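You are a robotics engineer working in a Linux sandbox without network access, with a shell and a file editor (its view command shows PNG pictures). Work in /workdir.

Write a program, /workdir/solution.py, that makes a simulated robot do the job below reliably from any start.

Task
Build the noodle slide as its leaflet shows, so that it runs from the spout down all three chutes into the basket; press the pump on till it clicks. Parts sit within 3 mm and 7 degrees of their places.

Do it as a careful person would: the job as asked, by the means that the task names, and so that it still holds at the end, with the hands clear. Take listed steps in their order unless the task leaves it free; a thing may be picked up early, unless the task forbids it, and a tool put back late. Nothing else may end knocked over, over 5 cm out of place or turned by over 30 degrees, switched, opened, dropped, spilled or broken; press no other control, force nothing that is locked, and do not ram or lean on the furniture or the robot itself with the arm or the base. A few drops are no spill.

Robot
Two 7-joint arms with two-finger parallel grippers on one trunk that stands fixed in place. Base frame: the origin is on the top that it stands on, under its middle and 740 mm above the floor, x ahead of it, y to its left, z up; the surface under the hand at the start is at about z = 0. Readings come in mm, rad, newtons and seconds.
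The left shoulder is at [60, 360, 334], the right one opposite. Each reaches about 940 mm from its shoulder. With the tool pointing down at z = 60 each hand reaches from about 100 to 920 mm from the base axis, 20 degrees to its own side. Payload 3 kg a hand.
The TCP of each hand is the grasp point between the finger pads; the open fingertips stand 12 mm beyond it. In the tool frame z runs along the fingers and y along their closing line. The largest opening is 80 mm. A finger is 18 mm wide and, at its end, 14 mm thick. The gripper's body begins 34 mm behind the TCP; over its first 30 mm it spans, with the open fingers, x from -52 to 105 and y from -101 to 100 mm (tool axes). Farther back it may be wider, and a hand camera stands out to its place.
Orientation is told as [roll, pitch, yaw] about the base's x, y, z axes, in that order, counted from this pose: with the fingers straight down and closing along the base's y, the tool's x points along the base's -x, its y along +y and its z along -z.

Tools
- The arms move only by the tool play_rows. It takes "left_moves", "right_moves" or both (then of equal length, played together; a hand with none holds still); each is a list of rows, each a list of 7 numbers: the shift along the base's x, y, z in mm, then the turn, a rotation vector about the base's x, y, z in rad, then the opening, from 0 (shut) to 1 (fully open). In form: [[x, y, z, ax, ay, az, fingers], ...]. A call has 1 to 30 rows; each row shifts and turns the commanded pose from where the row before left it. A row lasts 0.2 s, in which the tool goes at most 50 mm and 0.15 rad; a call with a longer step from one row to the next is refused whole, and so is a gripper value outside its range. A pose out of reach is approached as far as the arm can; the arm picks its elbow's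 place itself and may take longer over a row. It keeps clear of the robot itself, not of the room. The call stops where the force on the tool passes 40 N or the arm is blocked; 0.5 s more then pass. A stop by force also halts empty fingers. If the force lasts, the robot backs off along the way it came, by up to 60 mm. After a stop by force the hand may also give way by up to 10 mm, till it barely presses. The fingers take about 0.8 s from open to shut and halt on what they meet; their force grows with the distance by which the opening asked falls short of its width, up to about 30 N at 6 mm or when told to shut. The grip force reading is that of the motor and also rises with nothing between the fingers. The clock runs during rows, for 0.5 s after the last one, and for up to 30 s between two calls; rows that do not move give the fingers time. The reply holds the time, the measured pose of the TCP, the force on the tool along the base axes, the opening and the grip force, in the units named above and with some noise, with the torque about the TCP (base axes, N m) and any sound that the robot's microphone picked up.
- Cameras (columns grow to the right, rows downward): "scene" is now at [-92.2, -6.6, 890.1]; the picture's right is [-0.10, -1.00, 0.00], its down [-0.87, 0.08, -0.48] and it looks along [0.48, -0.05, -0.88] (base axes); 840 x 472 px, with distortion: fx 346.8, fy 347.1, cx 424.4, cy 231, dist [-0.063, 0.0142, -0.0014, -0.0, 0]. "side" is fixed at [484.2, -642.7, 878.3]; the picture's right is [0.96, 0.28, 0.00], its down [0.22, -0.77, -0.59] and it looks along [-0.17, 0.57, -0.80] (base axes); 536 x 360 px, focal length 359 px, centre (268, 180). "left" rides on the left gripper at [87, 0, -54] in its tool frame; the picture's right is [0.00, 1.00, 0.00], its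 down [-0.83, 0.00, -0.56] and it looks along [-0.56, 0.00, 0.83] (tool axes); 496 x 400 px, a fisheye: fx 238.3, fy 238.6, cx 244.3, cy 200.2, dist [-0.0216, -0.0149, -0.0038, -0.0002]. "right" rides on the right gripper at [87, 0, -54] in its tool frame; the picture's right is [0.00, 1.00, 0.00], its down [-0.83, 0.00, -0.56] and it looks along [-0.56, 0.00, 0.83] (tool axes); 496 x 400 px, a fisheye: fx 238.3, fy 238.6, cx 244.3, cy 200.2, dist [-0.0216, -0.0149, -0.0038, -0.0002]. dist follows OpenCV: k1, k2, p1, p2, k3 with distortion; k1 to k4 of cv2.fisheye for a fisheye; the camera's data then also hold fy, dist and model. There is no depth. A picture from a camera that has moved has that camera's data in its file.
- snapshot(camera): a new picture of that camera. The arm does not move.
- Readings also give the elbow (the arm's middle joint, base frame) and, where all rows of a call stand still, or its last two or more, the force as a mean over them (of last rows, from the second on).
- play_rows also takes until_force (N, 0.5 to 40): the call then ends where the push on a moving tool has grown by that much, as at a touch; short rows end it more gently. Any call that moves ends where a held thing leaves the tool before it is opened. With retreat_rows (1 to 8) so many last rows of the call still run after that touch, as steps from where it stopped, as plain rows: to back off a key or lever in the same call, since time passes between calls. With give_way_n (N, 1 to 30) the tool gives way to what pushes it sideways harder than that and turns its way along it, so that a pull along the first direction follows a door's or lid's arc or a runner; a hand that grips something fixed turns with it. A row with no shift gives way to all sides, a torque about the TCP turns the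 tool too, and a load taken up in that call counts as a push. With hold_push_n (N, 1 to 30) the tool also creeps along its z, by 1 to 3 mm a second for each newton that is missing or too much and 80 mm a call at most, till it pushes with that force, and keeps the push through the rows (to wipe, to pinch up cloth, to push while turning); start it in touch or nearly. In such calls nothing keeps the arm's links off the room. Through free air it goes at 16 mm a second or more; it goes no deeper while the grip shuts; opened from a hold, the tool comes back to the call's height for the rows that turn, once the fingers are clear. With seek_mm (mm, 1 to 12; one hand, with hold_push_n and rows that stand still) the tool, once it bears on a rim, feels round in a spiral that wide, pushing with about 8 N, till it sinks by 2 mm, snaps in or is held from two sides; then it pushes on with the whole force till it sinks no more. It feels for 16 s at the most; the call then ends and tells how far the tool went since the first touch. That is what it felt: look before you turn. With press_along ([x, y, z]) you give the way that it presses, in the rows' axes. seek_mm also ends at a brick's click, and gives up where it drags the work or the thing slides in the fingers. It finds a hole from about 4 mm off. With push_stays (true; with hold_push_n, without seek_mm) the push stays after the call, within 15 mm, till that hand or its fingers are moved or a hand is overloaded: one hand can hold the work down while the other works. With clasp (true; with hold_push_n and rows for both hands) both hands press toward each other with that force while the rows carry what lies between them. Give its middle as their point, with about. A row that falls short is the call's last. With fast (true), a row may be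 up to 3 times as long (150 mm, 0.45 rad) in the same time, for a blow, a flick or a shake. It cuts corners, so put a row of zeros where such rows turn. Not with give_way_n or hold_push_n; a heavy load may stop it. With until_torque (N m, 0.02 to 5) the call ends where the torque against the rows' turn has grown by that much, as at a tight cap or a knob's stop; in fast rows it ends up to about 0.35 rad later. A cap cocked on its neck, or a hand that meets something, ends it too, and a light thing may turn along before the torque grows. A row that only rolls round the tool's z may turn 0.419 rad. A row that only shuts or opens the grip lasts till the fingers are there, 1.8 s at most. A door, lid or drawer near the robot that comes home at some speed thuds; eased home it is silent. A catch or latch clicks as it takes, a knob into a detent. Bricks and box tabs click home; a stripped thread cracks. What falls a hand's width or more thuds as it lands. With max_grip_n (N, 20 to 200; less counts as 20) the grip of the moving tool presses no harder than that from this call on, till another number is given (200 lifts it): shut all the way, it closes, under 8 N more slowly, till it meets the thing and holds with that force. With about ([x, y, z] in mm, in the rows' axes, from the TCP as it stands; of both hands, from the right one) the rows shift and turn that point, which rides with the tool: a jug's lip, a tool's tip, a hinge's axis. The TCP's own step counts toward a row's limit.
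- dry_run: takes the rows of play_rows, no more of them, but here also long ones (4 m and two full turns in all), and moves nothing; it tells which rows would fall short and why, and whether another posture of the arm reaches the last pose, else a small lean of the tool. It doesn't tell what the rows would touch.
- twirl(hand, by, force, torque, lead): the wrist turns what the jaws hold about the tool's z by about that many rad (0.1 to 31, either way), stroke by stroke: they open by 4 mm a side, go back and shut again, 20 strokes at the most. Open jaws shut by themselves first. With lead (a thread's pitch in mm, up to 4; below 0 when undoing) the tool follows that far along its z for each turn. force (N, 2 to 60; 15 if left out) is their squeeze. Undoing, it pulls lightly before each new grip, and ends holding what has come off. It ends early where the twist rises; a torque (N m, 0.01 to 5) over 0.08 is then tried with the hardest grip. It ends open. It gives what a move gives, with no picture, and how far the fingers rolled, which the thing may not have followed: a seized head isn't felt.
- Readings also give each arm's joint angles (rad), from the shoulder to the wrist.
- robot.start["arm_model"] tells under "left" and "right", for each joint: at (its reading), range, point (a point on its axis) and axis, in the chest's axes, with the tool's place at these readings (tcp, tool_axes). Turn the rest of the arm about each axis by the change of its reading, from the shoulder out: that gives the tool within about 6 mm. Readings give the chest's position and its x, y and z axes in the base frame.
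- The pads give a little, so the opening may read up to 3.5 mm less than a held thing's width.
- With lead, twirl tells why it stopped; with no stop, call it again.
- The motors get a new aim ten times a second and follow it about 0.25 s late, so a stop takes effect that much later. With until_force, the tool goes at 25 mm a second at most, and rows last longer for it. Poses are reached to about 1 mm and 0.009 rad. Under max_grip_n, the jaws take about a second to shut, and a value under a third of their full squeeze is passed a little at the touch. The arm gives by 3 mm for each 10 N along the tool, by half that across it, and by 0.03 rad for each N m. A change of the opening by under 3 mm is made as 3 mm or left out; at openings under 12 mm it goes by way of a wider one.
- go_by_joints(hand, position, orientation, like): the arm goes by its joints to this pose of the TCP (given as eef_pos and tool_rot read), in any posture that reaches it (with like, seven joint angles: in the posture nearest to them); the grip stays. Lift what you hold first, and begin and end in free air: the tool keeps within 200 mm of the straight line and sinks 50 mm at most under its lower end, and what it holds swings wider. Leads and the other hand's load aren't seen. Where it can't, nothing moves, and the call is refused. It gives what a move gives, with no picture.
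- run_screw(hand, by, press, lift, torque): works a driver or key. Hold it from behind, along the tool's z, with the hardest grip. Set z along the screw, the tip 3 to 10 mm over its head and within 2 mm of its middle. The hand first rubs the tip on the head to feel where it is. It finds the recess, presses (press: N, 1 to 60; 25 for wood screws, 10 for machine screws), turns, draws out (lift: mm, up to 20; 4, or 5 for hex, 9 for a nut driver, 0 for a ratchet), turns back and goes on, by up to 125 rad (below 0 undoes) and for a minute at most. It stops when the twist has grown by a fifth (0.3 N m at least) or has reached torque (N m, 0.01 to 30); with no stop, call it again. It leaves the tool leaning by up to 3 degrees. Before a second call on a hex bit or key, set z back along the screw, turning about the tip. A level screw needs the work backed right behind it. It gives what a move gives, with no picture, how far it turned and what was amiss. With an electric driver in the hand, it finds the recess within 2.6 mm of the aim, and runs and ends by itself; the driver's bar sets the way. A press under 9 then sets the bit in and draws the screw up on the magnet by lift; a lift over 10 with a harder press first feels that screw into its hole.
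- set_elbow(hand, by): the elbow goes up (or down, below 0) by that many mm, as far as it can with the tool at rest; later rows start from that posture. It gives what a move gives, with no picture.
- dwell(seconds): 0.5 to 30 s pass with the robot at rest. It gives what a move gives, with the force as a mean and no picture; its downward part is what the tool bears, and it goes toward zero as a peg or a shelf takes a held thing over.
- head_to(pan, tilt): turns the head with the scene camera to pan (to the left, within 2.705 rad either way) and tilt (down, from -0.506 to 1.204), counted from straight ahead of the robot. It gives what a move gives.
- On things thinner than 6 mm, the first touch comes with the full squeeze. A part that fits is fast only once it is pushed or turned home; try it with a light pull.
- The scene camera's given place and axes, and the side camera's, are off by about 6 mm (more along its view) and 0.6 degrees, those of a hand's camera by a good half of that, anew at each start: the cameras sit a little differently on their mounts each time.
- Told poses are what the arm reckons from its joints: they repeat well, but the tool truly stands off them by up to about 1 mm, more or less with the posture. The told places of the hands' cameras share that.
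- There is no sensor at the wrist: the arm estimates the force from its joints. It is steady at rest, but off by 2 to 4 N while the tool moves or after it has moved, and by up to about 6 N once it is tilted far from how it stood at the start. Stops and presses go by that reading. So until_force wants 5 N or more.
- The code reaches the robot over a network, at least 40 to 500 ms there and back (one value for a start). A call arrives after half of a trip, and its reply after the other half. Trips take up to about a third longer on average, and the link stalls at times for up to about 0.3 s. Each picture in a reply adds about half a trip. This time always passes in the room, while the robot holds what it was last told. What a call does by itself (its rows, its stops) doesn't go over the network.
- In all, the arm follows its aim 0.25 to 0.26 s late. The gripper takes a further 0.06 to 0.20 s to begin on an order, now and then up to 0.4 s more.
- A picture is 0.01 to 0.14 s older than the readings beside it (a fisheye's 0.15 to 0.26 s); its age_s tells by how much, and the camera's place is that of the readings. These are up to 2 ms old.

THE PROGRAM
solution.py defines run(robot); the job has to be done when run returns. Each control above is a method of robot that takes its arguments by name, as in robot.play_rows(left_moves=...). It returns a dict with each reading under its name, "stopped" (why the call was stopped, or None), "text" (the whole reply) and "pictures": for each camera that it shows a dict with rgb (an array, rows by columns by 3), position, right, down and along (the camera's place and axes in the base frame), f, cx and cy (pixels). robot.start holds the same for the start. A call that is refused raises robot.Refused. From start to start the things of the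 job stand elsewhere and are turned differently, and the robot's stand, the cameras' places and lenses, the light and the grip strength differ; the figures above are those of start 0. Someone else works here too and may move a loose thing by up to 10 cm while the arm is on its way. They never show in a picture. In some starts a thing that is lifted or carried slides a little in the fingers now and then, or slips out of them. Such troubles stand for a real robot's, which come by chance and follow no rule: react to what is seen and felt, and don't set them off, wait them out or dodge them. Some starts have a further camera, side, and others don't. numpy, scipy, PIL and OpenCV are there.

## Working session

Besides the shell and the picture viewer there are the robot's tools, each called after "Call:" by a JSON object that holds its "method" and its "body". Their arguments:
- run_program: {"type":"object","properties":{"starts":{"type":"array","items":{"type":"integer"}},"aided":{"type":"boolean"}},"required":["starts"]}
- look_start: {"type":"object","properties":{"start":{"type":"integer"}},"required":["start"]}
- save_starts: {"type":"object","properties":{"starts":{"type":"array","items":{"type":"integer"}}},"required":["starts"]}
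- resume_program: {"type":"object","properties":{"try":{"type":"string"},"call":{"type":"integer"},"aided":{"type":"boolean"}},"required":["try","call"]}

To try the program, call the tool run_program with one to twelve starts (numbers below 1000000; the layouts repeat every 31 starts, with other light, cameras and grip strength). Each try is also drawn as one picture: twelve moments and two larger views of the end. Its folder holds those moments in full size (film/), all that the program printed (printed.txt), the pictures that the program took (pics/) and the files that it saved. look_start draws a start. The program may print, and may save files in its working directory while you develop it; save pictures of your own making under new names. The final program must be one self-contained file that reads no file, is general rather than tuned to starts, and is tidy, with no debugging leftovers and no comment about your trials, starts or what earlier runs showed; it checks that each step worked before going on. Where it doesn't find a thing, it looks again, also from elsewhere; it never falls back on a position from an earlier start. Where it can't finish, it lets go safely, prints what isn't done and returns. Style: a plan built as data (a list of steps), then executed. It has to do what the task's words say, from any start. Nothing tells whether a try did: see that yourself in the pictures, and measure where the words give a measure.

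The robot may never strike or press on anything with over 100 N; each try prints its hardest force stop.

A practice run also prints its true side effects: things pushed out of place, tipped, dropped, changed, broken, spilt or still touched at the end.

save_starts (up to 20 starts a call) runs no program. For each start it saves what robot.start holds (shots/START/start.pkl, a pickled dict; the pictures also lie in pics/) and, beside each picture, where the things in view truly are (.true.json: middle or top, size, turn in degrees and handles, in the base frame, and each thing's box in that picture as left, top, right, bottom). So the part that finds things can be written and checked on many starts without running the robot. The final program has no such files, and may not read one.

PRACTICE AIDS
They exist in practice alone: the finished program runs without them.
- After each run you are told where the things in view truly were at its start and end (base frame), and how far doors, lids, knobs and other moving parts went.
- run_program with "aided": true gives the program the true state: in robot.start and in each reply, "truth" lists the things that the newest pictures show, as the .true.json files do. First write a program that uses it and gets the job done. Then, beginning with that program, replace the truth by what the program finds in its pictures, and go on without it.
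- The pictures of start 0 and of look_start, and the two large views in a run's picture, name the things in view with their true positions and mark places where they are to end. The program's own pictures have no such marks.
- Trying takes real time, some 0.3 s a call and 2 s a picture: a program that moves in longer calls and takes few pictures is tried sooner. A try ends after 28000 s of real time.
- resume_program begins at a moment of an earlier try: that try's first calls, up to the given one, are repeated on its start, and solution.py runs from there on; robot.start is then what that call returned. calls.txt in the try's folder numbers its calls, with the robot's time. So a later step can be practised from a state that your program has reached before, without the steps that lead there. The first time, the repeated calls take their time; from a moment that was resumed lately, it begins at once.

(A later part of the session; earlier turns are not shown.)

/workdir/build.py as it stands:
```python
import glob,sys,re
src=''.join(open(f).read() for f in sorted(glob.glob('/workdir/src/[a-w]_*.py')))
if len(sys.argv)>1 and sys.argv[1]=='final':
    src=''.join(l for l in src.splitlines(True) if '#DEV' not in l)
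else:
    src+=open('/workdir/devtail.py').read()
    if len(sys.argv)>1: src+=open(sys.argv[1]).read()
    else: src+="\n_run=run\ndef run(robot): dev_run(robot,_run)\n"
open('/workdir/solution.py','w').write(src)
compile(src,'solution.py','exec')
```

Call:
{"method": "run_program", "body": {"starts": [223,224,225,226,227,228,229,230]}}

```text
start 223: the program ran to its end; ended at 1217 s after 522 calls; force stops 1, the hardest at 40 N; side effects: none; picture: runs/038_start223/film.png
truly, at the start (base frame, mm): noodle slide basin middle [378.0, 106.0, 25.0], turned -91.0 degrees; bamboo joint middle [447.0, -231.0, 36.0], turned 174.0 degrees; bamboo chute middle [213.0, 388.0, 32.0], turned 127.0 degrees; bamboo joint middle [202.0, -38.0, 15.0], turned 179.0 degrees; bamboo joint middle [542.0, -266.0, 15.0], turned 92.0 degrees; bamboo chute middle [324.0, 370.0, 32.0], turned -91.0 degrees; bamboo joint middle [283.0, -311.0, 36.0], turned 15.0 degrees; bamboo joint middle [367.0, -57.0, 25.0], turned -180.0 degrees; bamboo joint middle [161.0, -126.0, 15.0], turned -94.0 degrees; bamboo chute middle [519.0, 409.0, 24.0], turned 50.0 degrees; noodle basket middle [455.0, -135.0, 33.0], turned -90.0 degrees; spring onion dish middle [167.0, -250.0, 19.0], turned -19.0 degrees; riser pipe middle [465.0, -305.0, 85.0], turned -90.0 degrees; water spout middle [430.0, 558.0, 17.0], turned 55.0 degrees; water pump middle [377.0, -167.0, 28.0], turned 53.0 degrees; noodle slide leaflet middle [647.0, 70.0, 133.0], turned -89.0 degrees
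truly, at the end (base frame, mm): noodle slide basin middle [378.0, 106.0, 25.0], turned -91.0 degrees; bamboo joint middle [307.0, 70.0, 64.0], turned -90.0 degrees; bamboo chute middle [448.0, 103.0, 186.0], turned -89.0 degrees; bamboo joint middle [448.0, 102.0, 106.0], turned -89.0 degrees; bamboo joint middle [448.0, 102.0, 148.0], turned -179.0 degrees; bamboo chute middle [308.0, 68.0, 102.0], turned 90.0 degrees; bamboo joint middle [394.0, 16.0, 64.0], turned -1.0 degrees; bamboo joint middle [394.0, 16.0, 106.0], turned 91.0 degrees; bamboo joint middle [448.0, 102.0, 64.0], turned 90.0 degrees; bamboo chute middle [394.0, 16.0, 144.0], turned -178.0 degrees; noodle basket middle [318.0, 183.0, 29.0], turned -133.0 degrees; spring onion dish middle [386.0, 136.0, 53.0], turned -1.0 degrees; riser pipe middle [449.0, 213.0, 158.0], turned -90.0 degrees; water spout middle [449.0, 195.0, 239.0], turned -90.0 degrees; water pump middle [450.0, 213.0, 66.0], turned 89.0 degrees
fit pump (black post): the pump is not where it was
fit joint (second green post): the joint is not in its place
The slide is built.
calls 522 pics 121 cpu 160 clock [1217.0]

start 224: the program ran to its end; ended at 1246 s after 533 calls; force stops 0; side effects: none; picture: runs/038_start224/film.png
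truly, at the start (base frame, mm): noodle slide basin middle [369.0, -5.0, 25.0], turned -92.0 degrees; bamboo joint middle [218.0, -197.0, 36.0], turned -18.0 degrees; bamboo chute middle [186.0, 188.0, 24.0], turned -90.0 degrees; bamboo joint middle [365.0, -403.0, 36.0], turned 114.0 degrees; bamboo joint middle [243.0, -419.0, 36.0], turned -143.0 degrees; bamboo chute middle [319.0, 345.0, 32.0], turned 87.0 degrees; bamboo joint middle [376.0, -161.0, 30.0], turned 162.0 degrees; bamboo joint middle [351.0, -230.0, 36.0], turned 168.0 degrees; bamboo joint middle [266.0, -292.0, 36.0], turned 86.0 degrees; bamboo chute middle [404.0, 205.0, 32.0], turned 180.0 degrees; noodle basket middle [455.0, -235.0, 33.0], turned -90.0 degrees; spring onion dish middle [545.0, -336.0, 19.0], turned 153.0 degrees; riser pipe middle [465.0, -405.0, 85.0], turned -90.0 degrees; water spout middle [475.0, 401.0, 26.0], turned 136.0 degrees; water pump middle [217.0, -346.0, 28.0], turned 65.0 degrees; noodle slide leaflet middle [653.0, -41.0, 133.0], turned -90.0 degrees
truly, at the end (base frame, mm): noodle slide basin middle [369.0, -5.0, 25.0], turned -92.0 degrees; bamboo joint middle [438.0, -10.0, 148.0], turned 178.0 degrees; bamboo chute middle [385.0, -95.0, 144.0], turned 178.0 degrees; bamboo joint middle [384.0, -95.0, 106.0], turned -92.0 degrees; bamboo joint middle [438.0, -10.0, 64.0], turned -92.0 degrees; bamboo chute middle [438.0, -9.0, 186.0], turned -94.0 degrees; bamboo joint middle [438.0, -10.0, 106.0], turned -2.0 degrees; bamboo joint middle [298.0, -40.0, 64.0], turned 179.0 degrees; bamboo joint middle [383.0, -95.0, 64.0], turned 88.0 degrees; bamboo chute middle [298.0, -42.0, 102.0], turned 89.0 degrees; noodle basket middle [309.0, 73.0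, 29.0], turned -131.0 degrees; spring onion dish middle [378.0, 25.0, 53.0], turned -3.0 degrees; riser pipe middle [442.0, 101.0, 158.0], turned -1.0 degrees; water spout middle [442.0, 83.0, 239.0], turned -91.0 degrees; water pump middle [442.0, 101.0, 66.0], turned -3.0 degrees
fit pump (black post): the left hand ended 34 mm and 0 degrees short
fit pump (black post): the pump is not where it was
fit joint (second green post): the left hand was stopped in row 8 (left hand): the held thing left the tool; the commanded pose is now the measured one
The slide is built.
calls 533 pics 122 cpu 260 clock [1246.0]

start 225: the program ran to its end; ended at 909 s after 397 calls; force stops 0; side effects: none; picture: runs/038_start225/film.png
truly, at the start (base frame, mm): noodle slide basin middle [360.0, 195.0, 25.0], turned -88.0 degrees; bamboo joint middle [239.0, -51.0, 36.0], turned -179.0 degrees; bamboo chute middle [193.0, 502.0, 24.0], turned 165.0 degrees; bamboo joint middle [362.0, -4.0, 36.0], turned 13.0 degrees; bamboo joint middle [238.0, -198.0, 36.0], turned -52.0 degrees; bamboo chute middle [350.0, 448.0, 32.0], turned -89.0 degrees; bamboo joint middle [349.0, -109.0, 36.0], turned -111.0 degrees; bamboo joint middle [311.0, 37.0, 32.0], turned -167.0 degrees; bamboo joint middle [302.0, -231.0, 36.0], turned 43.0 degrees; bamboo chute middle [529.0, 490.0, 30.0], turned -26.0 degrees; noodle basket middle [480.0, -17.0, 33.0], turned -95.0 degrees; spring onion dish middle [433.0, -125.0, 25.0], turned 28.0 degrees; riser pipe middle [465.0, -205.0, 85.0], turned -90.0 degrees; water spout middle [438.0, 643.0, 26.0], turned 79.0 degrees; water pump middle [629.0, -204.0, 20.0], turned 175.0 degrees; noodle slide leaflet middle [654.0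, 175.0, 133.0], turned -90.0 degrees
truly, at the end (base frame, mm): noodle slide basin middle [360.0, 195.0, 25.0], turned -88.0 degrees; bamboo joint middle [381.0, 105.0, 64.0], turned -178.0 degrees; bamboo chute middle [430.0, 196.0, 186.0], turned -87.0 degrees; bamboo joint middle [292.0, 154.0, 64.0], turned 2.0 degrees; bamboo joint middle [430.0, 195.0, 64.0], turned 2.0 degrees; bamboo chute middle [292.0, 154.0, 102.0], turned 91.0 degrees; bamboo joint middle [381.0, 105.0, 106.0], turned -89.0 degrees; bamboo joint middle [430.0, 195.0, 148.0], turned -88.0 degrees; bamboo joint middle [430.0, 195.0, 106.0], turned 92.0 degrees; bamboo chute middle [381.0, 105.0, 144.0], turned -179.0 degrees; noodle basket middle [295.0, 268.0, 29.0], turned -45.0 degrees; spring onion dish middle [367.0, 225.0, 53.0], turned 91.0 degrees; riser pipe middle [426.0, 305.0, 158.0], turned 2.0 degrees; water spout middle [426.0, 288.0, 239.0], turned -89.0 degrees; water pump middle [426.0, 306.0, 66.0], turned 2.0 degrees
The slide is built.
calls 397 pics 89 cpu 133 clock [909.0]

start 226: the program ran to its end; ended at 1154 s after 494 calls; force stops 0; side effects: none; picture: runs/038_start226/film.png
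truly, at the start (base frame, mm): noodle slide basin middle [339.0, 153.0, 25.0], turned 89.0 degrees; bamboo joint middle [163.0, -268.0, 15.0], turned -98.0 degrees; bamboo chute middle [217.0, 420.0, 32.0], turned -42.0 degrees; bamboo joint middle [273.0, -5.0, 27.0], turned 67.0 degrees; bamboo joint middle [252.0, -84.0, 36.0], turned -40.0 degrees; bamboo chute middle [360.0, 436.0, 32.0], turned -92.0 degrees; bamboo joint middle [250.0, -277.0, 36.0], turned 83.0 degrees; bamboo joint middle [546.0, -246.0, 15.0], turned -89.0 degrees; bamboo joint middle [303.0, -178.0, 36.0], turned -60.0 degrees; bamboo chute middle [460.0, 432.0, 32.0], turned -92.0 degrees; noodle basket middle [527.0, -152.0, 30.0], turned 82.0 degrees; spring onion dish middle [382.0, -142.0, 25.0], turned 48.0 degrees; riser pipe middle [465.0, -255.0, 85.0], turned -90.0 degrees; water spout middle [433.0, 574.0, 26.0], turned -152.0 degrees; water pump middle [197.0, -175.0, 28.0], turned -151.0 degrees; noodle slide leaflet middle [651.0, 221.0, 133.0], turned -92.0 degrees
truly, at the end (base frame, mm): noodle slide basin middle [339.0, 153.0, 25.0], turned 89.0 degrees; bamboo joint middle [323.0, 243.0, 106.0], turned 180.0 degrees; bamboo chute middle [323.0, 243.0, 144.0], turned 0.0 degrees; bamboo joint middle [270.0, 156.0, 64.0], turned -91.0 degrees; bamboo joint middle [270.0, 156.0, 106.0], turned -91.0 degrees; bamboo chute middle [410.0, 190.0, 102.0], turned -91.0 degrees; bamboo joint middle [323.0, 243.0, 64.0], turned -91.0 degrees; bamboo joint middle [270.0, 156.0, 148.0], turned -91.0 degrees; bamboo joint middle [410.0, 189.0, 64.0], turned -1.0 degrees; bamboo chute middle [270.0, 155.0, 186.0], turned 89.0 degrees; noodle basket middle [400.0, 76.0, 29.0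], turned -50.0 degrees; spring onion dish middle [331.0, 123.0, 53.0], turned 89.0 degrees; riser pipe middle [268.0, 46.0, 158.0], turned -2.0 degrees; water spout middle [269.0, 64.0, 239.0], turned 88.0 degrees; water pump middle [268.0, 46.0, 66.0], turned 0.0 degrees
fit pump (black post): the pump is not where it was
fit joint (first green post): the left hand was stopped in row 3 (left hand): the held thing left the tool; the commanded pose is now the measured one
fit riser (black post): the right hand was stopped in row 7 (right hand): the held thing left the tool; the commanded pose is now the measured one
The slide is built.
calls 494 pics 112 cpu 157 clock [1153.4]

start 227: the program ran to its end; ended at 1423 s after 554 calls; force stops 0; side effects: none; picture: runs/038_start227/film.png
truly, at the start (base frame, mm): noodle slide basin middle [380.0, 173.0, 25.0], turned -173.0 degrees; bamboo joint middle [551.0, -215.0, 15.0], turned 95.0 degrees; bamboo chute middle [178.0, 491.0, 26.0], turned 19.0 degrees; bamboo joint middle [219.0, -243.0, 36.0], turned 80.0 degrees; bamboo joint middle [230.0, -78.0, 36.0], turned 65.0 degrees; bamboo chute middle [367.0, 465.0, 32.0], turned 74.0 degrees; bamboo joint middle [310.0, -25.0, 36.0], turned -90.0 degrees; bamboo joint middle [329.0, -280.0, 15.0], turned -178.0 degrees; bamboo joint middle [299.0, -152.0, 36.0], turned 103.0 degrees; bamboo chute middle [452.0, 484.0, 32.0], turned -95.0 degrees; noodle basket middle [455.0, -35.0, 33.0], turned -90.0 degrees; spring onion dish middle [426.0, -124.0, 25.0], turned -176.0 degrees; riser pipe middle [465.0, -205.0, 85.0], turned -90.0 degrees; water spout middle [465.0, 604.0, 26.0], turned -8.0 degrees; water pump middle [251.0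, -2.0, 28.0], turned 2.0 degrees; noodle slide leaflet middle [660.0, 209.0, 133.0], turned -88.0 degrees
truly, at the end (base frame, mm): noodle slide basin middle [380.0, 173.0, 25.0], turned -173.0 degrees; bamboo joint middle [387.0, 103.0, 148.0], turned 97.0 degrees; bamboo chute middle [293.0, 143.0, 144.0], turned 96.0 degrees; bamboo joint middle [387.0, 103.0, 64.0], turned 97.0 degrees; bamboo joint middle [293.0, 145.0, 64.0], turned -173.0 degrees; bamboo chute middle [388.0, 103.0, 186.0], turned -173.0 degrees; bamboo joint middle [334.0, 238.0, 64.0], turned -83.0 degrees; bamboo joint middle [387.0, 103.0, 106.0], turned 7.0 degrees; bamboo joint middle [293.0, 144.0, 106.0], turned -173.0 degrees; bamboo chute middle [334.0, 238.0, 102.0], turned 7.0 degrees; noodle basket middle [449.0, 244.0, 29.0], turned -113.0 degrees; spring onion dish middle [411.0, 169.0, 53.0], turned -171.0 degrees; riser pipe middle [496.0, 117.0, 158.0], turned -84.0 degrees; water spout middle [478.0, 115.0, 239.0], turned -174.0 degrees; water pump middle [496.0, 117.0, 66.0], turned 8.0 degrees
fit pump (black post): the pump is not where it was
fit chute (first green post): the fingers did not get hold of the chute
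fit chute (second green post): the chute is not where it was
fit chute (third green post): the fingers did not get hold of the chute
fit chute (third green post): the fingers did not get hold of the chute
The slide is built.
calls 554 pics 127 cpu 343 clock [1422.8]

start 228: the program ran to its end; ended at 860 s after 409 calls; force stops 0; side effects: none; picture: runs/038_start228/film.png
truly, at the start (base frame, mm): noodle slide basin middle [366.0, 94.0, 25.0], turned -88.0 degrees; bamboo joint middle [239.0, -292.0, 36.0], turned 21.0 degrees; bamboo chute middle [207.0, 434.0, 32.0], turned -13.0 degrees; bamboo joint middle [463.0, -224.0, 36.0], turned -139.0 degrees; bamboo joint middle [351.0, -114.0, 36.0], turned -74.0 degrees; bamboo chute middle [341.0, 374.0, 32.0], turned -92.0 degrees; bamboo joint middle [369.0, -199.0, 36.0], turned 19.0 degrees; bamboo joint middle [352.0, -321.0, 36.0], turned 5.0 degrees; bamboo joint middle [400.0, -320.0, 36.0], turned 163.0 degrees; bamboo chute middle [490.0, 474.0, 32.0], turned -76.0 degrees; noodle basket middle [477.0, -124.0, 33.0], turned -98.0 degrees; spring onion dish middle [238.0, -197.0, 25.0], turned 121.0 degrees; riser pipe middle [457.0, -300.0, 85.0], turned -91.0 degrees; water spout middle [252.0, 279.0, 26.0], turned 8.0 degrees; water pump middle [225.0, -120.0, 28.0], turned -169.0 degrees; noodle slide leaflet middle [662.0, 6.0, 133.0], turned -88.0 degrees
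truly, at the end (base frame, mm): noodle slide basin middle [366.0, 94.0, 25.0], turned -88.0 degrees; bamboo joint middle [436.0, 93.0, 64.0], turned 91.0 degrees; bamboo chute middle [387.0, 4.0, 144.0], turned -178.0 degrees; bamboo joint middle [386.0, 4.0, 106.0], turned -88.0 degrees; bamboo joint middle [297.0, 54.0, 64.0], turned -88.0 degrees; bamboo chute middle [297.0, 53.0, 102.0], turned 92.0 degrees; bamboo joint middle [386.0, 4.0, 64.0], turned 2.0 degrees; bamboo joint middle [436.0, 93.0, 106.0], turned 90.0 degrees; bamboo joint middle [436.0, 93.0, 148.0], turned -91.0 degrees; bamboo chute middle [436.0, 94.0, 186.0], turned -91.0 degrees; noodle basket middle [302.0, 167.0, 29.0], turned -135.0 degrees; spring onion dish middle [373.0, 124.0, 53.0], turned -179.0 degrees; riser pipe middle [433.0, 204.0, 158.0], turned 2.0 degrees; water spout middle [433.0, 185.0, 239.0], turned -88.0 degrees; water pump middle [432.0, 204.0, 66.0], turned 92.0 degrees
fit pump (black post): the pump is not where it was
The slide is built.
calls 409 pics 91 cpu 104 clock [859.5]

start 229: the program ran to its end; ended at 1031 s after 473 calls; force stops 0; side effects: none; picture: runs/038_start229/film.png
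truly, at the start (base frame, mm): noodle slide basin middle [367.0, 74.0, 25.0], turned -91.0 degrees; bamboo joint middle [232.0, -191.0, 36.0], turned -107.0 degrees; bamboo chute middle [227.0, 349.0, 32.0], turned 64.0 degrees; bamboo joint middle [331.0, -184.0, 36.0], turned -139.0 degrees; bamboo joint middle [456.0, -234.0, 36.0], turned -4.0 degrees; bamboo chute middle [545.0, 485.0, 17.0], turned 102.0 degrees; bamboo joint middle [339.0, -126.0, 36.0], turned -157.0 degrees; bamboo joint middle [212.0, -315.0, 36.0], turned 7.0 degrees; bamboo joint middle [504.0, -227.0, 36.0], turned 72.0 degrees; bamboo chute middle [400.0, 365.0, 32.0], turned -27.0 degrees; noodle basket middle [455.0, -135.0, 33.0], turned -90.0 degrees; spring onion dish middle [308.0, -247.0, 25.0], turned -86.0 degrees; riser pipe middle [465.0, -305.0, 85.0], turned -90.0 degrees; water spout middle [234.0, 483.0, 26.0], turned 84.0 degrees; water pump middle [342.0, -330.0, 28.0], turned -123.0 degrees; noodle slide leaflet middle [653.0, 86.0, 133.0], turned -92.0 degrees
truly, at the end (base frame, mm): noodle slide basin middle [367.0, 74.0, 25.0], turned -91.0 degrees; bamboo joint middle [383.0, -16.0, 106.0], turned -91.0 degrees; bamboo chute middle [437.0, 71.0, 186.0], turned -91.0 degrees; bamboo joint middle [384.0, -16.0, 64.0], turned 179.0 degrees; bamboo joint middle [438.0, 70.0, 64.0], turned -1.0 degrees; bamboo chute middle [384.0, -16.0, 144.0], turned 180.0 degrees; bamboo joint middle [297.0, 38.0, 64.0], turned 179.0 degrees; bamboo joint middle [438.0, 70.0, 148.0], turned 89.0 degrees; bamboo joint middle [438.0, 70.0, 106.0], turned 89.0 degrees; bamboo chute middle [297.0, 37.0, 102.0], turned 90.0 degrees; noodle basket middle [307.0, 151.0, 29.0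], turned -134.0 degrees; spring onion dish middle [376.0, 104.0, 53.0], turned 179.0 degrees; riser pipe middle [439.0, 181.0, 158.0], turned -2.0 degrees; water spout middle [439.0, 163.0, 239.0], turned -90.0 degrees; water pump middle [439.0, 181.0, 66.0], turned 179.0 degrees
fit pump (black post): the pump is not where it was
fit chute (third green post): the left hand was stopped in row 9 (left hand): the held thing left the tool; the commanded pose is now the measured one
fit spout (black post): the spout is not where it was
The slide is built.
calls 473 pics 111 cpu 149 clock [1030.5]

start 230: the program ran to its end; ended at 1250 s after 556 calls; force stops 0; side effects: none; picture: runs/038_start230/film.png
truly, at the start (base frame, mm): noodle slide basin middle [363.0, 100.0, 25.0], turned -85.0 degrees; bamboo joint middle [238.0, -49.0, 15.0], turned 21.0 degrees; bamboo chute middle [220.0, 465.0, 32.0], turned 90.0 degrees; bamboo joint middle [160.0, -119.0, 15.0], turned 80.0 degrees; bamboo joint middle [377.0, -297.0, 36.0], turned -9.0 degrees; bamboo chute middle [321.0, 381.0, 32.0], turned -94.0 degrees; bamboo joint middle [310.0, -100.0, 36.0], turned -27.0 degrees; bamboo joint middle [258.0, -327.0, 36.0], turned -89.0 degrees; bamboo joint middle [552.0, -301.0, 15.0], turned -86.0 degrees; bamboo chute middle [444.0, 367.0, 32.0], turned 161.0 degrees; noodle basket middle [444.0, -113.0, 33.0], turned 30.0 degrees; spring onion dish middle [395.0, -230.0, 25.0], turned -90.0 degrees; riser pipe middle [465.0, -305.0, 85.0], turned -90.0 degrees; water spout middle [422.0, 541.0, 26.0], turned 70.0 degrees; water pump middle [248.0, -212.0, 28.0], turned -6.0 degrees; bamboo joint board middle [355.0, -215.0, 11.0],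 turned -90.0 degrees
truly, at the end (base frame, mm): noodle slide basin middle [363.0, 100.0, 25.0], turned -85.0 degrees; bamboo joint middle [433.0, 103.0, 106.0], turned -177.0 degrees; bamboo chute middle [433.0, 104.0, 186.0], turned -86.0 degrees; bamboo joint middle [433.0, 103.0, 64.0], turned 3.0 degrees; bamboo joint middle [388.0, 12.0, 64.0], turned 95.0 degrees; bamboo chute middle [389.0, 12.0, 144.0], turned -176.0 degrees; bamboo joint middle [296.0, 57.0, 64.0], turned 5.0 degrees; bamboo joint middle [388.0, 12.0, 106.0], turned -86.0 degrees; bamboo joint middle [433.0, 103.0, 148.0], turned 93.0 degrees; bamboo chute middle [297.0, 56.0, 102.0], turned 95.0 degrees; noodle basket middle [296.0, 170.0, 29.0], turned -9.0 degrees; spring onion dish middle [368.0, 131.0, 53.0], turned -84.0 degrees; riser pipe middle [424.0, 213.0, 158.0], turned 5.0 degrees; water spout middle [425.0, 196.0, 239.0], turned -85.0 degrees; water pump middle [424.0, 214.0, 66.0], turned 95.0 degrees
fit pump (black post): the pump is not where it was
fit chute (third green post): the chute is not where it was
fit chute (third green post): the fingers did not get hold of the chute
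fit chute (third green post): the fingers did not get hold of the chute
fit riser (black post): the riser is not where it was
The slide is built.
calls 556 pics 124 cpu 194 clock [1250.4]
```

```bash
cd /workdir && grep -A2 "passed its limit" runs/038_start223/notes.txt | cut -c1-120; grep -c "blind climb" runs/038*/notes.txt | tr '\n' ' '; grep -l Traceback runs/03[78]*/notes.txt; cp -r src src_038; python build.py final && cmp solution.py tmp/final.py; grep -cE "DEV|note\(|dump\(|pickle|open\(|truth|traceback" solution.py; python -c "import ast;ast.parse(open('/workdir/solution.py').read())"; awk 'length>120' solution.py | wc -l; md5sum solution.py
```

```text
251    stop: stopped in row 16 (right hand): the force on the tool passed its limit at 40 N (the readin
253    gripped joint 28.90 30.10 <-0.5 0.1 -2.4|-0.0 0.3 0.0> [-1.1 -0.9 -0.7] 8.77
255    held seen <0.3 -0.0 -0.6|-1.1 -0.4 -0.8> 0.37 1
runs/038_start223/notes.txt:0 runs/038_start224/notes.txt:0 runs/038_start225/notes.txt:0 runs/038_start226/notes.txt:0 runs/038_start227/notes.txt:0 runs/038_start228/notes.txt:0 runs/038_start229/notes.txt:0 runs/038_start230/notes.txt:1 solution.py tmp/final.py differ: byte 28398, line 601
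0
1
56e2a024d889f9bd59b5de6e5b76c783  solution.py
```

Call:
{"method": "run_program", "body": {"starts": [300,305,307,310,313,316,319,325]}}

```text
start 300: the program ran to its end; ended at 947 s after 427 calls; force stops 0; side effects: none; picture: runs/039_start300/film.png
truly, at the start (base frame, mm): noodle slide basin middle [303.0, -14.0, 25.0], turned -93.0 degrees; bamboo joint middle [159.0, -277.0, 15.0], turned 87.0 degrees; bamboo chute middle [216.0, 377.0, 25.0], turned -130.0 degrees; bamboo joint middle [373.0, -405.0, 36.0], turned 40.0 degrees; bamboo joint middle [450.0, -312.0, 36.0], turned -70.0 degrees; bamboo chute middle [349.0, 263.0, 32.0], turned -91.0 degrees; bamboo joint middle [240.0, -435.0, 36.0], turned -158.0 degrees; bamboo joint middle [398.0, -197.0, 36.0], turned 32.0 degrees; bamboo joint middle [477.0, -139.0, 15.0], turned 11.0 degrees; bamboo chute middle [503.0, 271.0, 32.0], turned 9.0 degrees; noodle basket middle [313.0, -215.0, 33.0], turned 4.0 degrees; spring onion dish middle [548.0, -338.0, 19.0], turned -104.0 degrees; riser pipe middle [465.0, -405.0, 85.0], turned -90.0 degrees; water spout middle [268.0, 243.0, 26.0], turned 85.0 degrees; water pump middle [335.0, -329.0, 28.0], turned -36.0 degrees; noodle slide leaflet middle [638.0, 3.0, 133.0], turned -89.0 degrees
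truly, at the end (base frame, mm): noodle slide basin middle [303.0, -14.0, 25.0], turned -93.0 degrees; bamboo joint middle [374.0, -19.0, 148.0], turned 87.0 degrees; bamboo chute middle [374.0, -18.0, 186.0], turned -93.0 degrees; bamboo joint middle [316.0, -104.0, 106.0], turned 176.0 degrees; bamboo joint middle [316.0, -104.0, 64.0], turned 176.0 degrees; bamboo chute middle [232.0, -48.0, 102.0], turned 87.0 degrees; bamboo joint middle [373.0, -20.0, 64.0], turned -93.0 degrees; bamboo joint middle [231.0, -48.0, 64.0], turned -3.0 degrees; bamboo joint middle [373.0, -19.0, 106.0], turned -93.0 degrees; bamboo chute middle [317.0, -104.0, 144.0], turned 177.0 degrees; noodle basket middle [246.0, 66.0, 29.0], turned -19.0 degrees; spring onion dish middle [313.0, 16.0, 53.0], turned -3.0 degrees; riser pipe middle [378.0, 91.0, 158.0], turned -3.0 degrees; water spout middle [378.0, 73.0, 239.0], turned -93.0 degrees; water pump middle [379.0, 91.0, 66.0], turned 177.0 degrees
fit pump (black post): the pump is not where it was
The slide is built.

start 305: the program ran to its end; ended at 1244 s after 463 calls; force stops 0; side effects: none; picture: runs/039_start305/film.png
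truly, at the start (base frame, mm): noodle slide basin middle [291.0, 150.0, 25.0], turned -91.0 degrees; bamboo joint middle [171.0, -186.0, 36.0], turned -139.0 degrees; bamboo chute middle [140.0, 484.0, 29.0], turned 6.0 degrees; bamboo joint middle [202.0, -287.0, 36.0], turned 164.0 degrees; bamboo joint middle [271.0, -274.0, 36.0], turned -17.0 degrees; bamboo chute middle [311.0, 424.0, 32.0], turned -88.0 degrees; bamboo joint middle [152.0, -243.0, 36.0], turned -18.0 degrees; bamboo joint middle [187.0, -33.0, 36.0], turned 65.0 degrees; bamboo joint middle [323.0, -283.0, 36.0], turned -8.0 degrees; bamboo chute middle [445.0, 434.0, 32.0], turned -87.0 degrees; noodle basket middle [430.0, -92.0, 33.0], turned 171.0 degrees; spring onion dish middle [331.0, -102.0, 25.0], turned 123.0 degrees; riser pipe middle [415.0, -255.0, 85.0], turned -90.0 degrees; water spout middle [308.0, 571.0, 26.0], turned 148.0 degrees; water pump middle [410.0, -192.0, 28.0], turned 97.0 degrees; noodle slide leaflet middle [604.0, 164.0, 133.0], turned -87.0 degrees
truly, at the end (base frame, mm): noodle slide basin middle [291.0, 150.0, 25.0], turned -91.0 degrees; bamboo joint middle [307.0, 60.0, 64.0], turned 180.0 degrees; bamboo chute middle [362.0, 148.0, 186.0], turned -90.0 degrees; bamboo joint middle [362.0, 147.0, 148.0], turned 90.0 degrees; bamboo joint middle [362.0, 146.0, 64.0], turned 89.0 degrees; bamboo chute middle [221.0, 113.0, 102.0], turned 89.0 degrees; bamboo joint middle [307.0, 60.0, 106.0], turned -90.0 degrees; bamboo joint middle [221.0, 114.0, 64.0], turned 89.0 degrees; bamboo joint middle [362.0, 146.0, 106.0], turned -91.0 degrees; bamboo chute middle [308.0, 60.0, 144.0], turned 180.0 degrees; noodle basket middle [231.0, 227.0, 29.0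], turned -16.0 degrees; spring onion dish middle [300.0, 180.0, 53.0], turned 90.0 degrees; riser pipe middle [363.0, 257.0, 158.0], turned -91.0 degrees; water spout middle [363.0, 239.0, 239.0], turned -92.0 degrees; water pump middle [363.0, 257.0, 66.0], turned -1.0 degrees
fit pump (black post): the pump is not where it was
fit chute (second green post): the left hand was stopped in row 5 (left hand): the held thing left the tool; the commanded pose is now the measured one
The slide is built.

start 307: the program ran to its end; ended at 951 s after 403 calls; force stops 1, the hardest at 40 N; side effects: none; picture: runs/039_start307/film.png
truly, at the start (base frame, mm): noodle slide basin middle [373.0, 175.0, 25.0], turned -91.0 degrees; bamboo joint middle [207.0, -85.0, 36.0], turned -154.0 degrees; bamboo chute middle [194.0, 575.0, 32.0], turned -106.0 degrees; bamboo joint middle [210.0, -238.0, 36.0], turned 58.0 degrees; bamboo joint middle [162.0, -178.0, 15.0], turned -84.0 degrees; bamboo chute middle [322.0, 424.0, 32.0], turned -92.0 degrees; bamboo joint middle [371.0, -6.0, 36.0], turned -34.0 degrees; bamboo joint middle [274.0, -213.0, 36.0], turned 96.0 degrees; bamboo joint middle [272.0, -143.0, 36.0], turned -157.0 degrees; bamboo chute middle [466.0, 486.0, 32.0], turned -26.0 degrees; noodle basket middle [509.0, -81.0, 33.0], turned 175.0 degrees; spring onion dish middle [258.0, -16.0, 25.0], turned 100.0 degrees; riser pipe middle [465.0, -205.0, 85.0], turned -90.0 degrees; water spout middle [298.0, 629.0, 26.0], turned 107.0 degrees; water pump middle [408.0, -225.0, 28.0], turned -69.0 degrees; noodle slide leaflet middle [660.0, 191.0, 133.0], turned -89.0 degrees
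truly, at the end (base frame, mm): noodle slide basin middle [373.0, 175.0, 25.0], turned -91.0 degrees; bamboo joint middle [389.0, 85.0, 64.0], turned 179.0 degrees; bamboo chute middle [444.0, 172.0, 186.0], turned -90.0 degrees; bamboo joint middle [443.0, 171.0, 106.0], turned 89.0 degrees; bamboo joint middle [443.0, 171.0, 148.0], turned 180.0 degrees; bamboo chute middle [303.0, 138.0, 102.0], turned 89.0 degrees; bamboo joint middle [302.0, 139.0, 64.0], turned -1.0 degrees; bamboo joint middle [443.0, 171.0, 64.0], turned 179.0 degrees; bamboo joint middle [389.0, 85.0, 106.0], turned -91.0 degrees; bamboo chute middle [389.0, 85.0, 144.0], turned -180.0 degrees; noodle basket middle [313.0, 252.0, 29.0], turned -107.0 degrees; spring onion dish middle [381.0, 205.0, 53.0], turned 88.0 degrees; riser pipe middle [445.0, 282.0, 158.0], turned -91.0 degrees; water spout middle [444.0, 264.0, 239.0], turned -91.0 degrees; water pump middle [445.0, 282.0, 66.0], turned 0.0 degrees
fit pump (black post): the pump is not where it was
The slide is built.

start 310: the program ran to its end; ended at 1001 s after 423 calls; force stops 0; side effects: none; picture: runs/039_start310/film.png
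truly, at the start (base frame, mm): noodle slide basin middle [367.0, -2.0, 25.0], turned -85.0 degrees; bamboo joint middle [414.0, -419.0, 36.0], turned -106.0 degrees; bamboo chute middle [559.0, 322.0, 17.0], turned 73.0 degrees; bamboo joint middle [274.0, -307.0, 36.0], turned 21.0 degrees; bamboo joint middle [183.0, -354.0, 28.0], turned 161.0 degrees; bamboo chute middle [364.0, 299.0, 32.0], turned -85.0 degrees; bamboo joint middle [464.0, -335.0, 36.0], turned -18.0 degrees; bamboo joint middle [163.0, -421.0, 15.0], turned 101.0 degrees; bamboo joint middle [356.0, -342.0, 36.0], turned -159.0 degrees; bamboo chute middle [445.0, 293.0, 32.0], turned -83.0 degrees; noodle basket middle [477.0, -216.0, 33.0], turned -14.0 degrees; spring onion dish middle [368.0, -280.0, 25.0], turned 90.0 degrees; riser pipe middle [465.0, -405.0, 85.0], turned -90.0 degrees; water spout middle [384.0, 432.0, 27.0], turned 4.0 degrees; water pump middle [328.0, -416.0, 28.0], turned 172.0 degrees; noodle slide leaflet middle [656.0, -16.0, 133.0], turned -93.0 degrees
truly, at the end (base frame, mm): noodle slide basin middle [367.0, -2.0, 25.0], turned -85.0 degrees; bamboo joint middle [437.0, 1.0, 64.0], turned 95.0 degrees; bamboo chute middle [437.0, 2.0, 186.0], turned -86.0 degrees; bamboo joint middle [301.0, -46.0, 64.0], turned 95.0 degrees; bamboo joint middle [437.0, 1.0, 106.0], turned -175.0 degrees; bamboo chute middle [301.0, -47.0, 102.0], turned 94.0 degrees; bamboo joint middle [392.0, -90.0, 106.0], turned 96.0 degrees; bamboo joint middle [437.0, 1.0, 148.0], turned 5.0 degrees; bamboo joint middle [393.0, -91.0, 64.0], turned -174.0 degrees; bamboo chute middle [393.0, -90.0, 144.0], turned -175.0 degrees; noodle basket middle [299.0, 68.0, 29.0],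 turned 67.0 degrees; spring onion dish middle [372.0, 28.0, 53.0], turned 95.0 degrees; riser pipe middle [427.0, 112.0, 158.0], turned -85.0 degrees; water spout middle [428.0, 94.0, 239.0], turned -85.0 degrees; water pump middle [427.0, 112.0, 66.0], turned 96.0 degrees
fit pump (black post): the pump is not where it was
The slide is built.

start 313: the program ran to its end; ended at 1202 s after 564 calls; force stops 0; side effects: none; picture: runs/039_start313/film.png
truly, at the start (base frame, mm): noodle slide basin middle [355.0, -10.0, 25.0], turned -90.0 degrees; bamboo joint middle [242.0, -273.0, 36.0], turned -143.0 degrees; bamboo chute middle [213.0, 215.0, 32.0], turned 140.0 degrees; bamboo joint middle [322.0, -428.0, 36.0], turned 26.0 degrees; bamboo joint middle [316.0, -243.0, 36.0], turned 34.0 degrees; bamboo chute middle [355.0, 266.0, 32.0], turned -90.0 degrees; bamboo joint middle [553.0, -290.0, 15.0], turned -86.0 degrees; bamboo joint middle [402.0, -419.0, 36.0], turned -74.0 degrees; bamboo joint middle [551.0, -415.0, 15.0], turned 88.0 degrees; bamboo chute middle [502.0, 256.0, 32.0], turned 169.0 degrees; noodle basket middle [422.0, -208.0, 33.0], turned 102.0 degrees; spring onion dish middle [426.0, -311.0, 25.0], turned 115.0 degrees; riser pipe middle [465.0, -405.0, 85.0], turned -90.0 degrees; water spout middle [285.0, 466.0, 10.0], turned 30.0 degrees; water pump middle [256.0, -427.0, 28.0], turned -117.0 degrees; noodle slide leaflet middle [633.0, -24.0, 133.0], turned -92.0 degrees
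truly, at the end (base frame, mm): noodle slide basin middle [355.0, -10.0, 25.0], turned -90.0 degrees; bamboo joint middle [373.0, -100.0, 64.0], turned 180.0 degrees; bamboo chute middle [285.0, -49.0, 102.0], turned 90.0 degrees; bamboo joint middle [425.0, -12.0, 64.0], turned 91.0 degrees; bamboo joint middle [285.0, -47.0, 64.0], turned 90.0 degrees; bamboo chute middle [373.0, -99.0, 144.0], turned -180.0 degrees; bamboo joint middle [425.0, -13.0, 106.0], turned 91.0 degrees; bamboo joint middle [372.0, -99.0, 106.0], turned 90.0 degrees; bamboo joint middle [425.0, -13.0, 148.0], turned 91.0 degrees; bamboo chute middle [425.0, -12.0, 186.0], turned -89.0 degrees; noodle basket middle [294.0, 66.0, 29.0], turned 93.0 degrees; spring onion dish middle [363.0, 20.0, 53.0], turned 90.0 degrees; riser pipe middle [425.0, 98.0, 158.0], turned 92.0 degrees; water spout middle [425.0, 80.0, 239.0], turned -89.0 degrees; water pump middle [425.0, 98.0, 66.0], turned 0.0 degrees
fit dish (red post): the fingers did not get hold of the dish
fit pump (black post): the pump is not where it was
fit riser (black post): the right hand was stopped in row 5 (right hand): the held thing left the tool; the commanded pose is now the measured one
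fit spout (black post): the left hand was stopped in row 14 (left hand): the held thing left the tool; the commanded pose is now the measured one
The slide is built.

start 316: the program ran to its end; ended at 1436 s after 660 calls; force stops 0; side effects: none; picture: runs/039_start316/film.png
truly, at the start (base frame, mm): noodle slide basin middle [378.0, 106.0, 25.0], turned -91.0 degrees; bamboo joint middle [447.0, -231.0, 36.0], turned 174.0 degrees; bamboo chute middle [213.0, 388.0, 32.0], turned 127.0 degrees; bamboo joint middle [202.0, -38.0, 15.0], turned 179.0 degrees; bamboo joint middle [542.0, -266.0, 15.0], turned 92.0 degrees; bamboo chute middle [324.0, 370.0, 32.0], turned -91.0 degrees; bamboo joint middle [283.0, -311.0, 36.0], turned 15.0 degrees; bamboo joint middle [367.0, -57.0, 25.0], turned -180.0 degrees; bamboo joint middle [161.0, -126.0, 15.0], turned -94.0 degrees; bamboo chute middle [519.0, 409.0, 24.0], turned 50.0 degrees; noodle basket middle [455.0, -135.0, 33.0], turned -90.0 degrees; spring onion dish middle [167.0, -250.0, 19.0], turned -19.0 degrees; riser pipe middle [465.0, -305.0, 85.0], turned -90.0 degrees; water spout middle [430.0, 558.0, 17.0], turned 55.0 degrees; water pump middle [377.0, -167.0, 28.0], turned 53.0 degrees; noodle slide leaflet middle [647.0, 70.0, 133.0], turned -89.0 degrees
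truly, at the end (base frame, mm): noodle slide basin middle [378.0, 106.0, 25.0], turned -91.0 degrees; bamboo joint middle [307.0, 69.0, 64.0], turned -91.0 degrees; bamboo chute middle [449.0, 103.0, 186.0], turned -91.0 degrees; bamboo joint middle [448.0, 102.0, 106.0], turned -91.0 degrees; bamboo joint middle [449.0, 102.0, 148.0], turned -91.0 degrees; bamboo chute middle [307.0, 68.0, 102.0], turned 89.0 degrees; bamboo joint middle [394.0, 16.0, 64.0], turned -1.0 degrees; bamboo joint middle [394.0, 16.0, 106.0], turned 89.0 degrees; bamboo joint middle [448.0, 102.0, 64.0], turned -1.0 degrees; bamboo chute middle [394.0, 16.0, 144.0], turned 179.0 degrees; noodle basket middle [317.0, 184.0, 29.0], turned -120.0 degrees; spring onion dish middle [387.0, 136.0, 53.0], turned -91.0 degrees; riser pipe middle [450.0, 213.0, 158.0], turned -92.0 degrees; water spout middle [449.0, 195.0, 239.0], turned -92.0 degrees; water pump middle [450.0, 213.0, 66.0], turned -91.0 degrees
fit basket (ring): the basket is not where it was
fit pump (black post): the pump is not where it was
fit chute (first green post): the chute has slid in the fingers
fit chute (first green post): the chute is not in its place
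fit joint (third green post): the right hand finds no clear way to the left one
fit riser (black post): the riser is not where it was
fit riser (black post): the riser has slipped out of the fingers
The slide is built.

start 319: the program ran to its end; ended at 3546 s after 1235 calls; force stops 0; side effects: none; picture: runs/039_start319/film.png
truly, at the start (base frame, mm): noodle slide basin middle [339.0, 153.0, 25.0], turned 89.0 degrees; bamboo joint middle [163.0, -268.0, 15.0], turned -98.0 degrees; bamboo chute middle [217.0, 420.0, 32.0], turned -42.0 degrees; bamboo joint middle [273.0, -5.0, 27.0], turned 67.0 degrees; bamboo joint middle [252.0, -84.0, 36.0], turned -40.0 degrees; bamboo chute middle [360.0, 436.0, 32.0], turned -92.0 degrees; bamboo joint middle [250.0, -277.0, 36.0], turned 83.0 degrees; bamboo joint middle [546.0, -246.0, 15.0], turned -89.0 degrees; bamboo joint middle [303.0, -178.0, 36.0], turned -60.0 degrees; bamboo chute middle [460.0, 432.0, 32.0], turned -92.0 degrees; noodle basket middle [527.0, -152.0, 30.0], turned 82.0 degrees; spring onion dish middle [382.0, -142.0, 25.0], turned 48.0 degrees; riser pipe middle [465.0, -255.0, 85.0], turned -90.0 degrees; water spout middle [433.0, 574.0, 26.0], turned -152.0 degrees; water pump middle [197.0, -175.0, 28.0], turned -151.0 degrees; noodle slide leaflet middle [651.0, 221.0, 133.0], turned -92.0 degrees
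truly, at the end (base frame, mm): noodle slide basin middle [339.0, 153.0, 25.0], turned 89.0 degrees; bamboo joint middle [270.0, 156.0, 106.0], turned 0.0 degrees; bamboo chute middle [323.0, 243.0, 144.0], turned -2.0 degrees; bamboo joint middle [270.0, 156.0, 64.0], turned -90.0 degrees; bamboo joint middle [410.0, 189.0, 64.0], turned -1.0 degrees; bamboo chute middle [410.0, 190.0, 102.0], turned -91.0 degrees; bamboo joint middle [324.0, 243.0, 106.0], turned -91.0 degrees; bamboo joint middle [785.0, -163.0, 15.0], turned -1.0 degrees; bamboo joint middle [324.0, 243.0, 64.0], turned 89.0 degrees; bamboo chute middle [460.0, 432.0, 32.0], turned -92.0 degrees; noodle basket middle [400.0, 76.0, 29.0], turned 2.0 degrees; spring onion dish middle [331.0, 123.0, 53.0], turned 88.0 degrees; riser pipe middle [465.0, -255.0, 85.0], turned -90.0 degrees; water spout middle [433.0, 574.0, 26.0], turned -152.0 degrees; water pump middle [268.0, 46.0, 66.0], turned -1.0 degrees
fit dish (red post): the dish is not where it was
fit pump (black post): the pump is not where it was
fit joint (third green post): the joint has slipped out of the fingers
fit joint (third green post): the right hand was stopped in row 8 (right hand): the held thing left the tool; the commanded pose is now the measured one
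fit joint (third green post): the joint is not where it was
fit joint (third green post): the joint is not where it was
fit joint (third green post): the joint is not where it was
fit joint (third green post): the joint is not where it was
fit joint (third green post): the joint is not where it was
fit joint (third green post): the joint is not where it was
fit joint (third green post): the joint is not seen clearly
fit joint (third green post): the fingers did not get hold of the joint
fit joint (third green post): the fingers did not get hold of the joint
fit joint (third green post): the joint is not where it was
fit joint (third green post): the joint is not where it was
fit joint (third green post): the fingers did not get hold of the joint
fit joint (third green post): the joint is not where it was
Not done: fit joint (third green post), fit chute (third green post), fit riser (black post), fit spout (black post), inspect

start 325: the program ran to its end; ended at 909 s after 431 calls; force stops 0; side effects: none; picture: runs/039_start325/film.png
truly, at the start (base frame, mm): noodle slide basin middle [376.0, -31.0, 25.0], turned -4.0 degrees; bamboo joint middle [165.0, -240.0, 15.0], turned 86.0 degrees; bamboo chute middle [213.0, 186.0, 32.0], turned 9.0 degrees; bamboo joint middle [404.0, -431.0, 36.0], turned -30.0 degrees; bamboo joint middle [241.0, -263.0, 36.0], turned 99.0 degrees; bamboo chute middle [369.0, 364.0, 32.0], turned -76.0 degrees; bamboo joint middle [398.0, -316.0, 36.0], turned 107.0 degrees; bamboo joint middle [503.0, -186.0, 36.0], turned 50.0 degrees; bamboo joint middle [260.0, -327.0, 36.0], turned -147.0 degrees; bamboo chute middle [522.0, 330.0, 24.0], turned -99.0 degrees; noodle basket middle [400.0, -234.0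, 33.0], turned -91.0 degrees; spring onion dish middle [213.0, -480.0, 19.0], turned 63.0 degrees; riser pipe middle [465.0, -405.0, 85.0], turned -90.0 degrees; water spout middle [257.0, 405.0, 26.0], turned -27.0 degrees; water pump middle [313.0, -420.0, 28.0], turned 145.0 degrees; noodle slide leaflet middle [650.0, -25.0, 133.0], turned -93.0 degrees
truly, at the end (base frame, mm): noodle slide basin middle [376.0, -31.0, 25.0], turned -4.0 degrees; bamboo joint middle [384.0, 39.0, 148.0], turned -3.0 degrees; bamboo chute middle [410.0, -104.0, 102.0], turned 177.0 degrees; bamboo joint middle [384.0, 39.0, 106.0], turned -93.0 degrees; bamboo joint middle [467.0, -19.0, 64.0], turned 177.0 degrees; bamboo chute middle [383.0, 38.0, 186.0], turned -3.0 degrees; bamboo joint middle [467.0, -19.0, 106.0], turned 177.0 degrees; bamboo joint middle [409.0, -104.0, 64.0], turned 86.0 degrees; bamboo joint middle [383.0, 39.0, 64.0], turned -3.0 degrees; bamboo chute middle [467.0, -19.0, 144.0], turned -93.0 degrees; noodle basket middle [297.0, -87.0, 29.0], turned -20.0 degrees; spring onion dish middle [347.0, -21.0, 53.0], turned -4.0 degrees; riser pipe middle [273.0, 45.0, 158.0], turned -4.0 degrees; water spout middle [291.0, 45.0, 239.0], turned -3.0 degrees; water pump middle [273.0, 46.0, 66.0], turned -94.0 degrees
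fit pump (black post): the pump is not where it was
The slide is built.
```

```bash
cd /workdir; md5sum solution.py; awk 'length>120 {print FILENAME": "FNR": "$0}' solution.py; ls runs/039_start319; ls runs/039_start319/film; cat runs/039_start319/printed.txt | head -60; wc -l src/*
```

```text
56e2a024d889f9bd59b5de6e5b76c783  solution.py
solution.py: 2042:             places += [np.array([x, self.middle + y]) for x, y in self.round if any(map(self.missing, (LEAFLET, *PARTS)))]
calls.txt
film
film.png
pics
printed.txt
solution.py
00_0s.png
01_51s.png
02_179s.png
03_298s.png
04_569s.png
05_873s.png
06_1212s.png
07_1493s.png
08_2067s.png
09_2545s.png
10_3336s.png
11_3546s.png
fit dish (red post): the dish is not where it was
fit pump (black post): the pump is not where it was
fit joint (third green post): the joint has slipped out of the fingers
fit joint (third green post): the right hand was stopped in row 8 (right hand): the held thing left the tool; the commanded pose is now the measured one
fit joint (third green post): the joint is not where it was
fit joint (third green post): the joint is not where it was
fit joint (third green post): the joint is not where it was
fit joint (third green post): the joint is not where it was
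fit joint (third green post): the joint is not where it was
fit joint (third green post): the joint is not where it was
fit joint (third green post): the joint is not seen clearly
fit joint (third green post): the fingers did not get hold of the joint
fit joint (third green post): the fingers did not get hold of the joint
fit joint (third green post): the joint is not where it was
fit joint (third green post): the joint is not where it was
fit joint (third green post): the fingers did not get hold of the joint
fit joint (third green post): the joint is not where it was
Not done: fit joint (third green post), fit chute (third green post), fit riser (black post), fit spout (black post), inspect
   108 src/a_geometry.py
   117 src/b_shapes.py
   137 src/b_tkinds.py
   198 src/c_arm.py
    35 src/d_colours.py
   100 src/d_views.py
   163 src/e_fit.py
   210 src/f_find.py
   113 src/g_rig.py
   164 src/h_room.py
   321 src/i_plan.py
   502 src/j_shop.py
   351 src/k_work.py
    82 src/l_job.py
  2601 total
```

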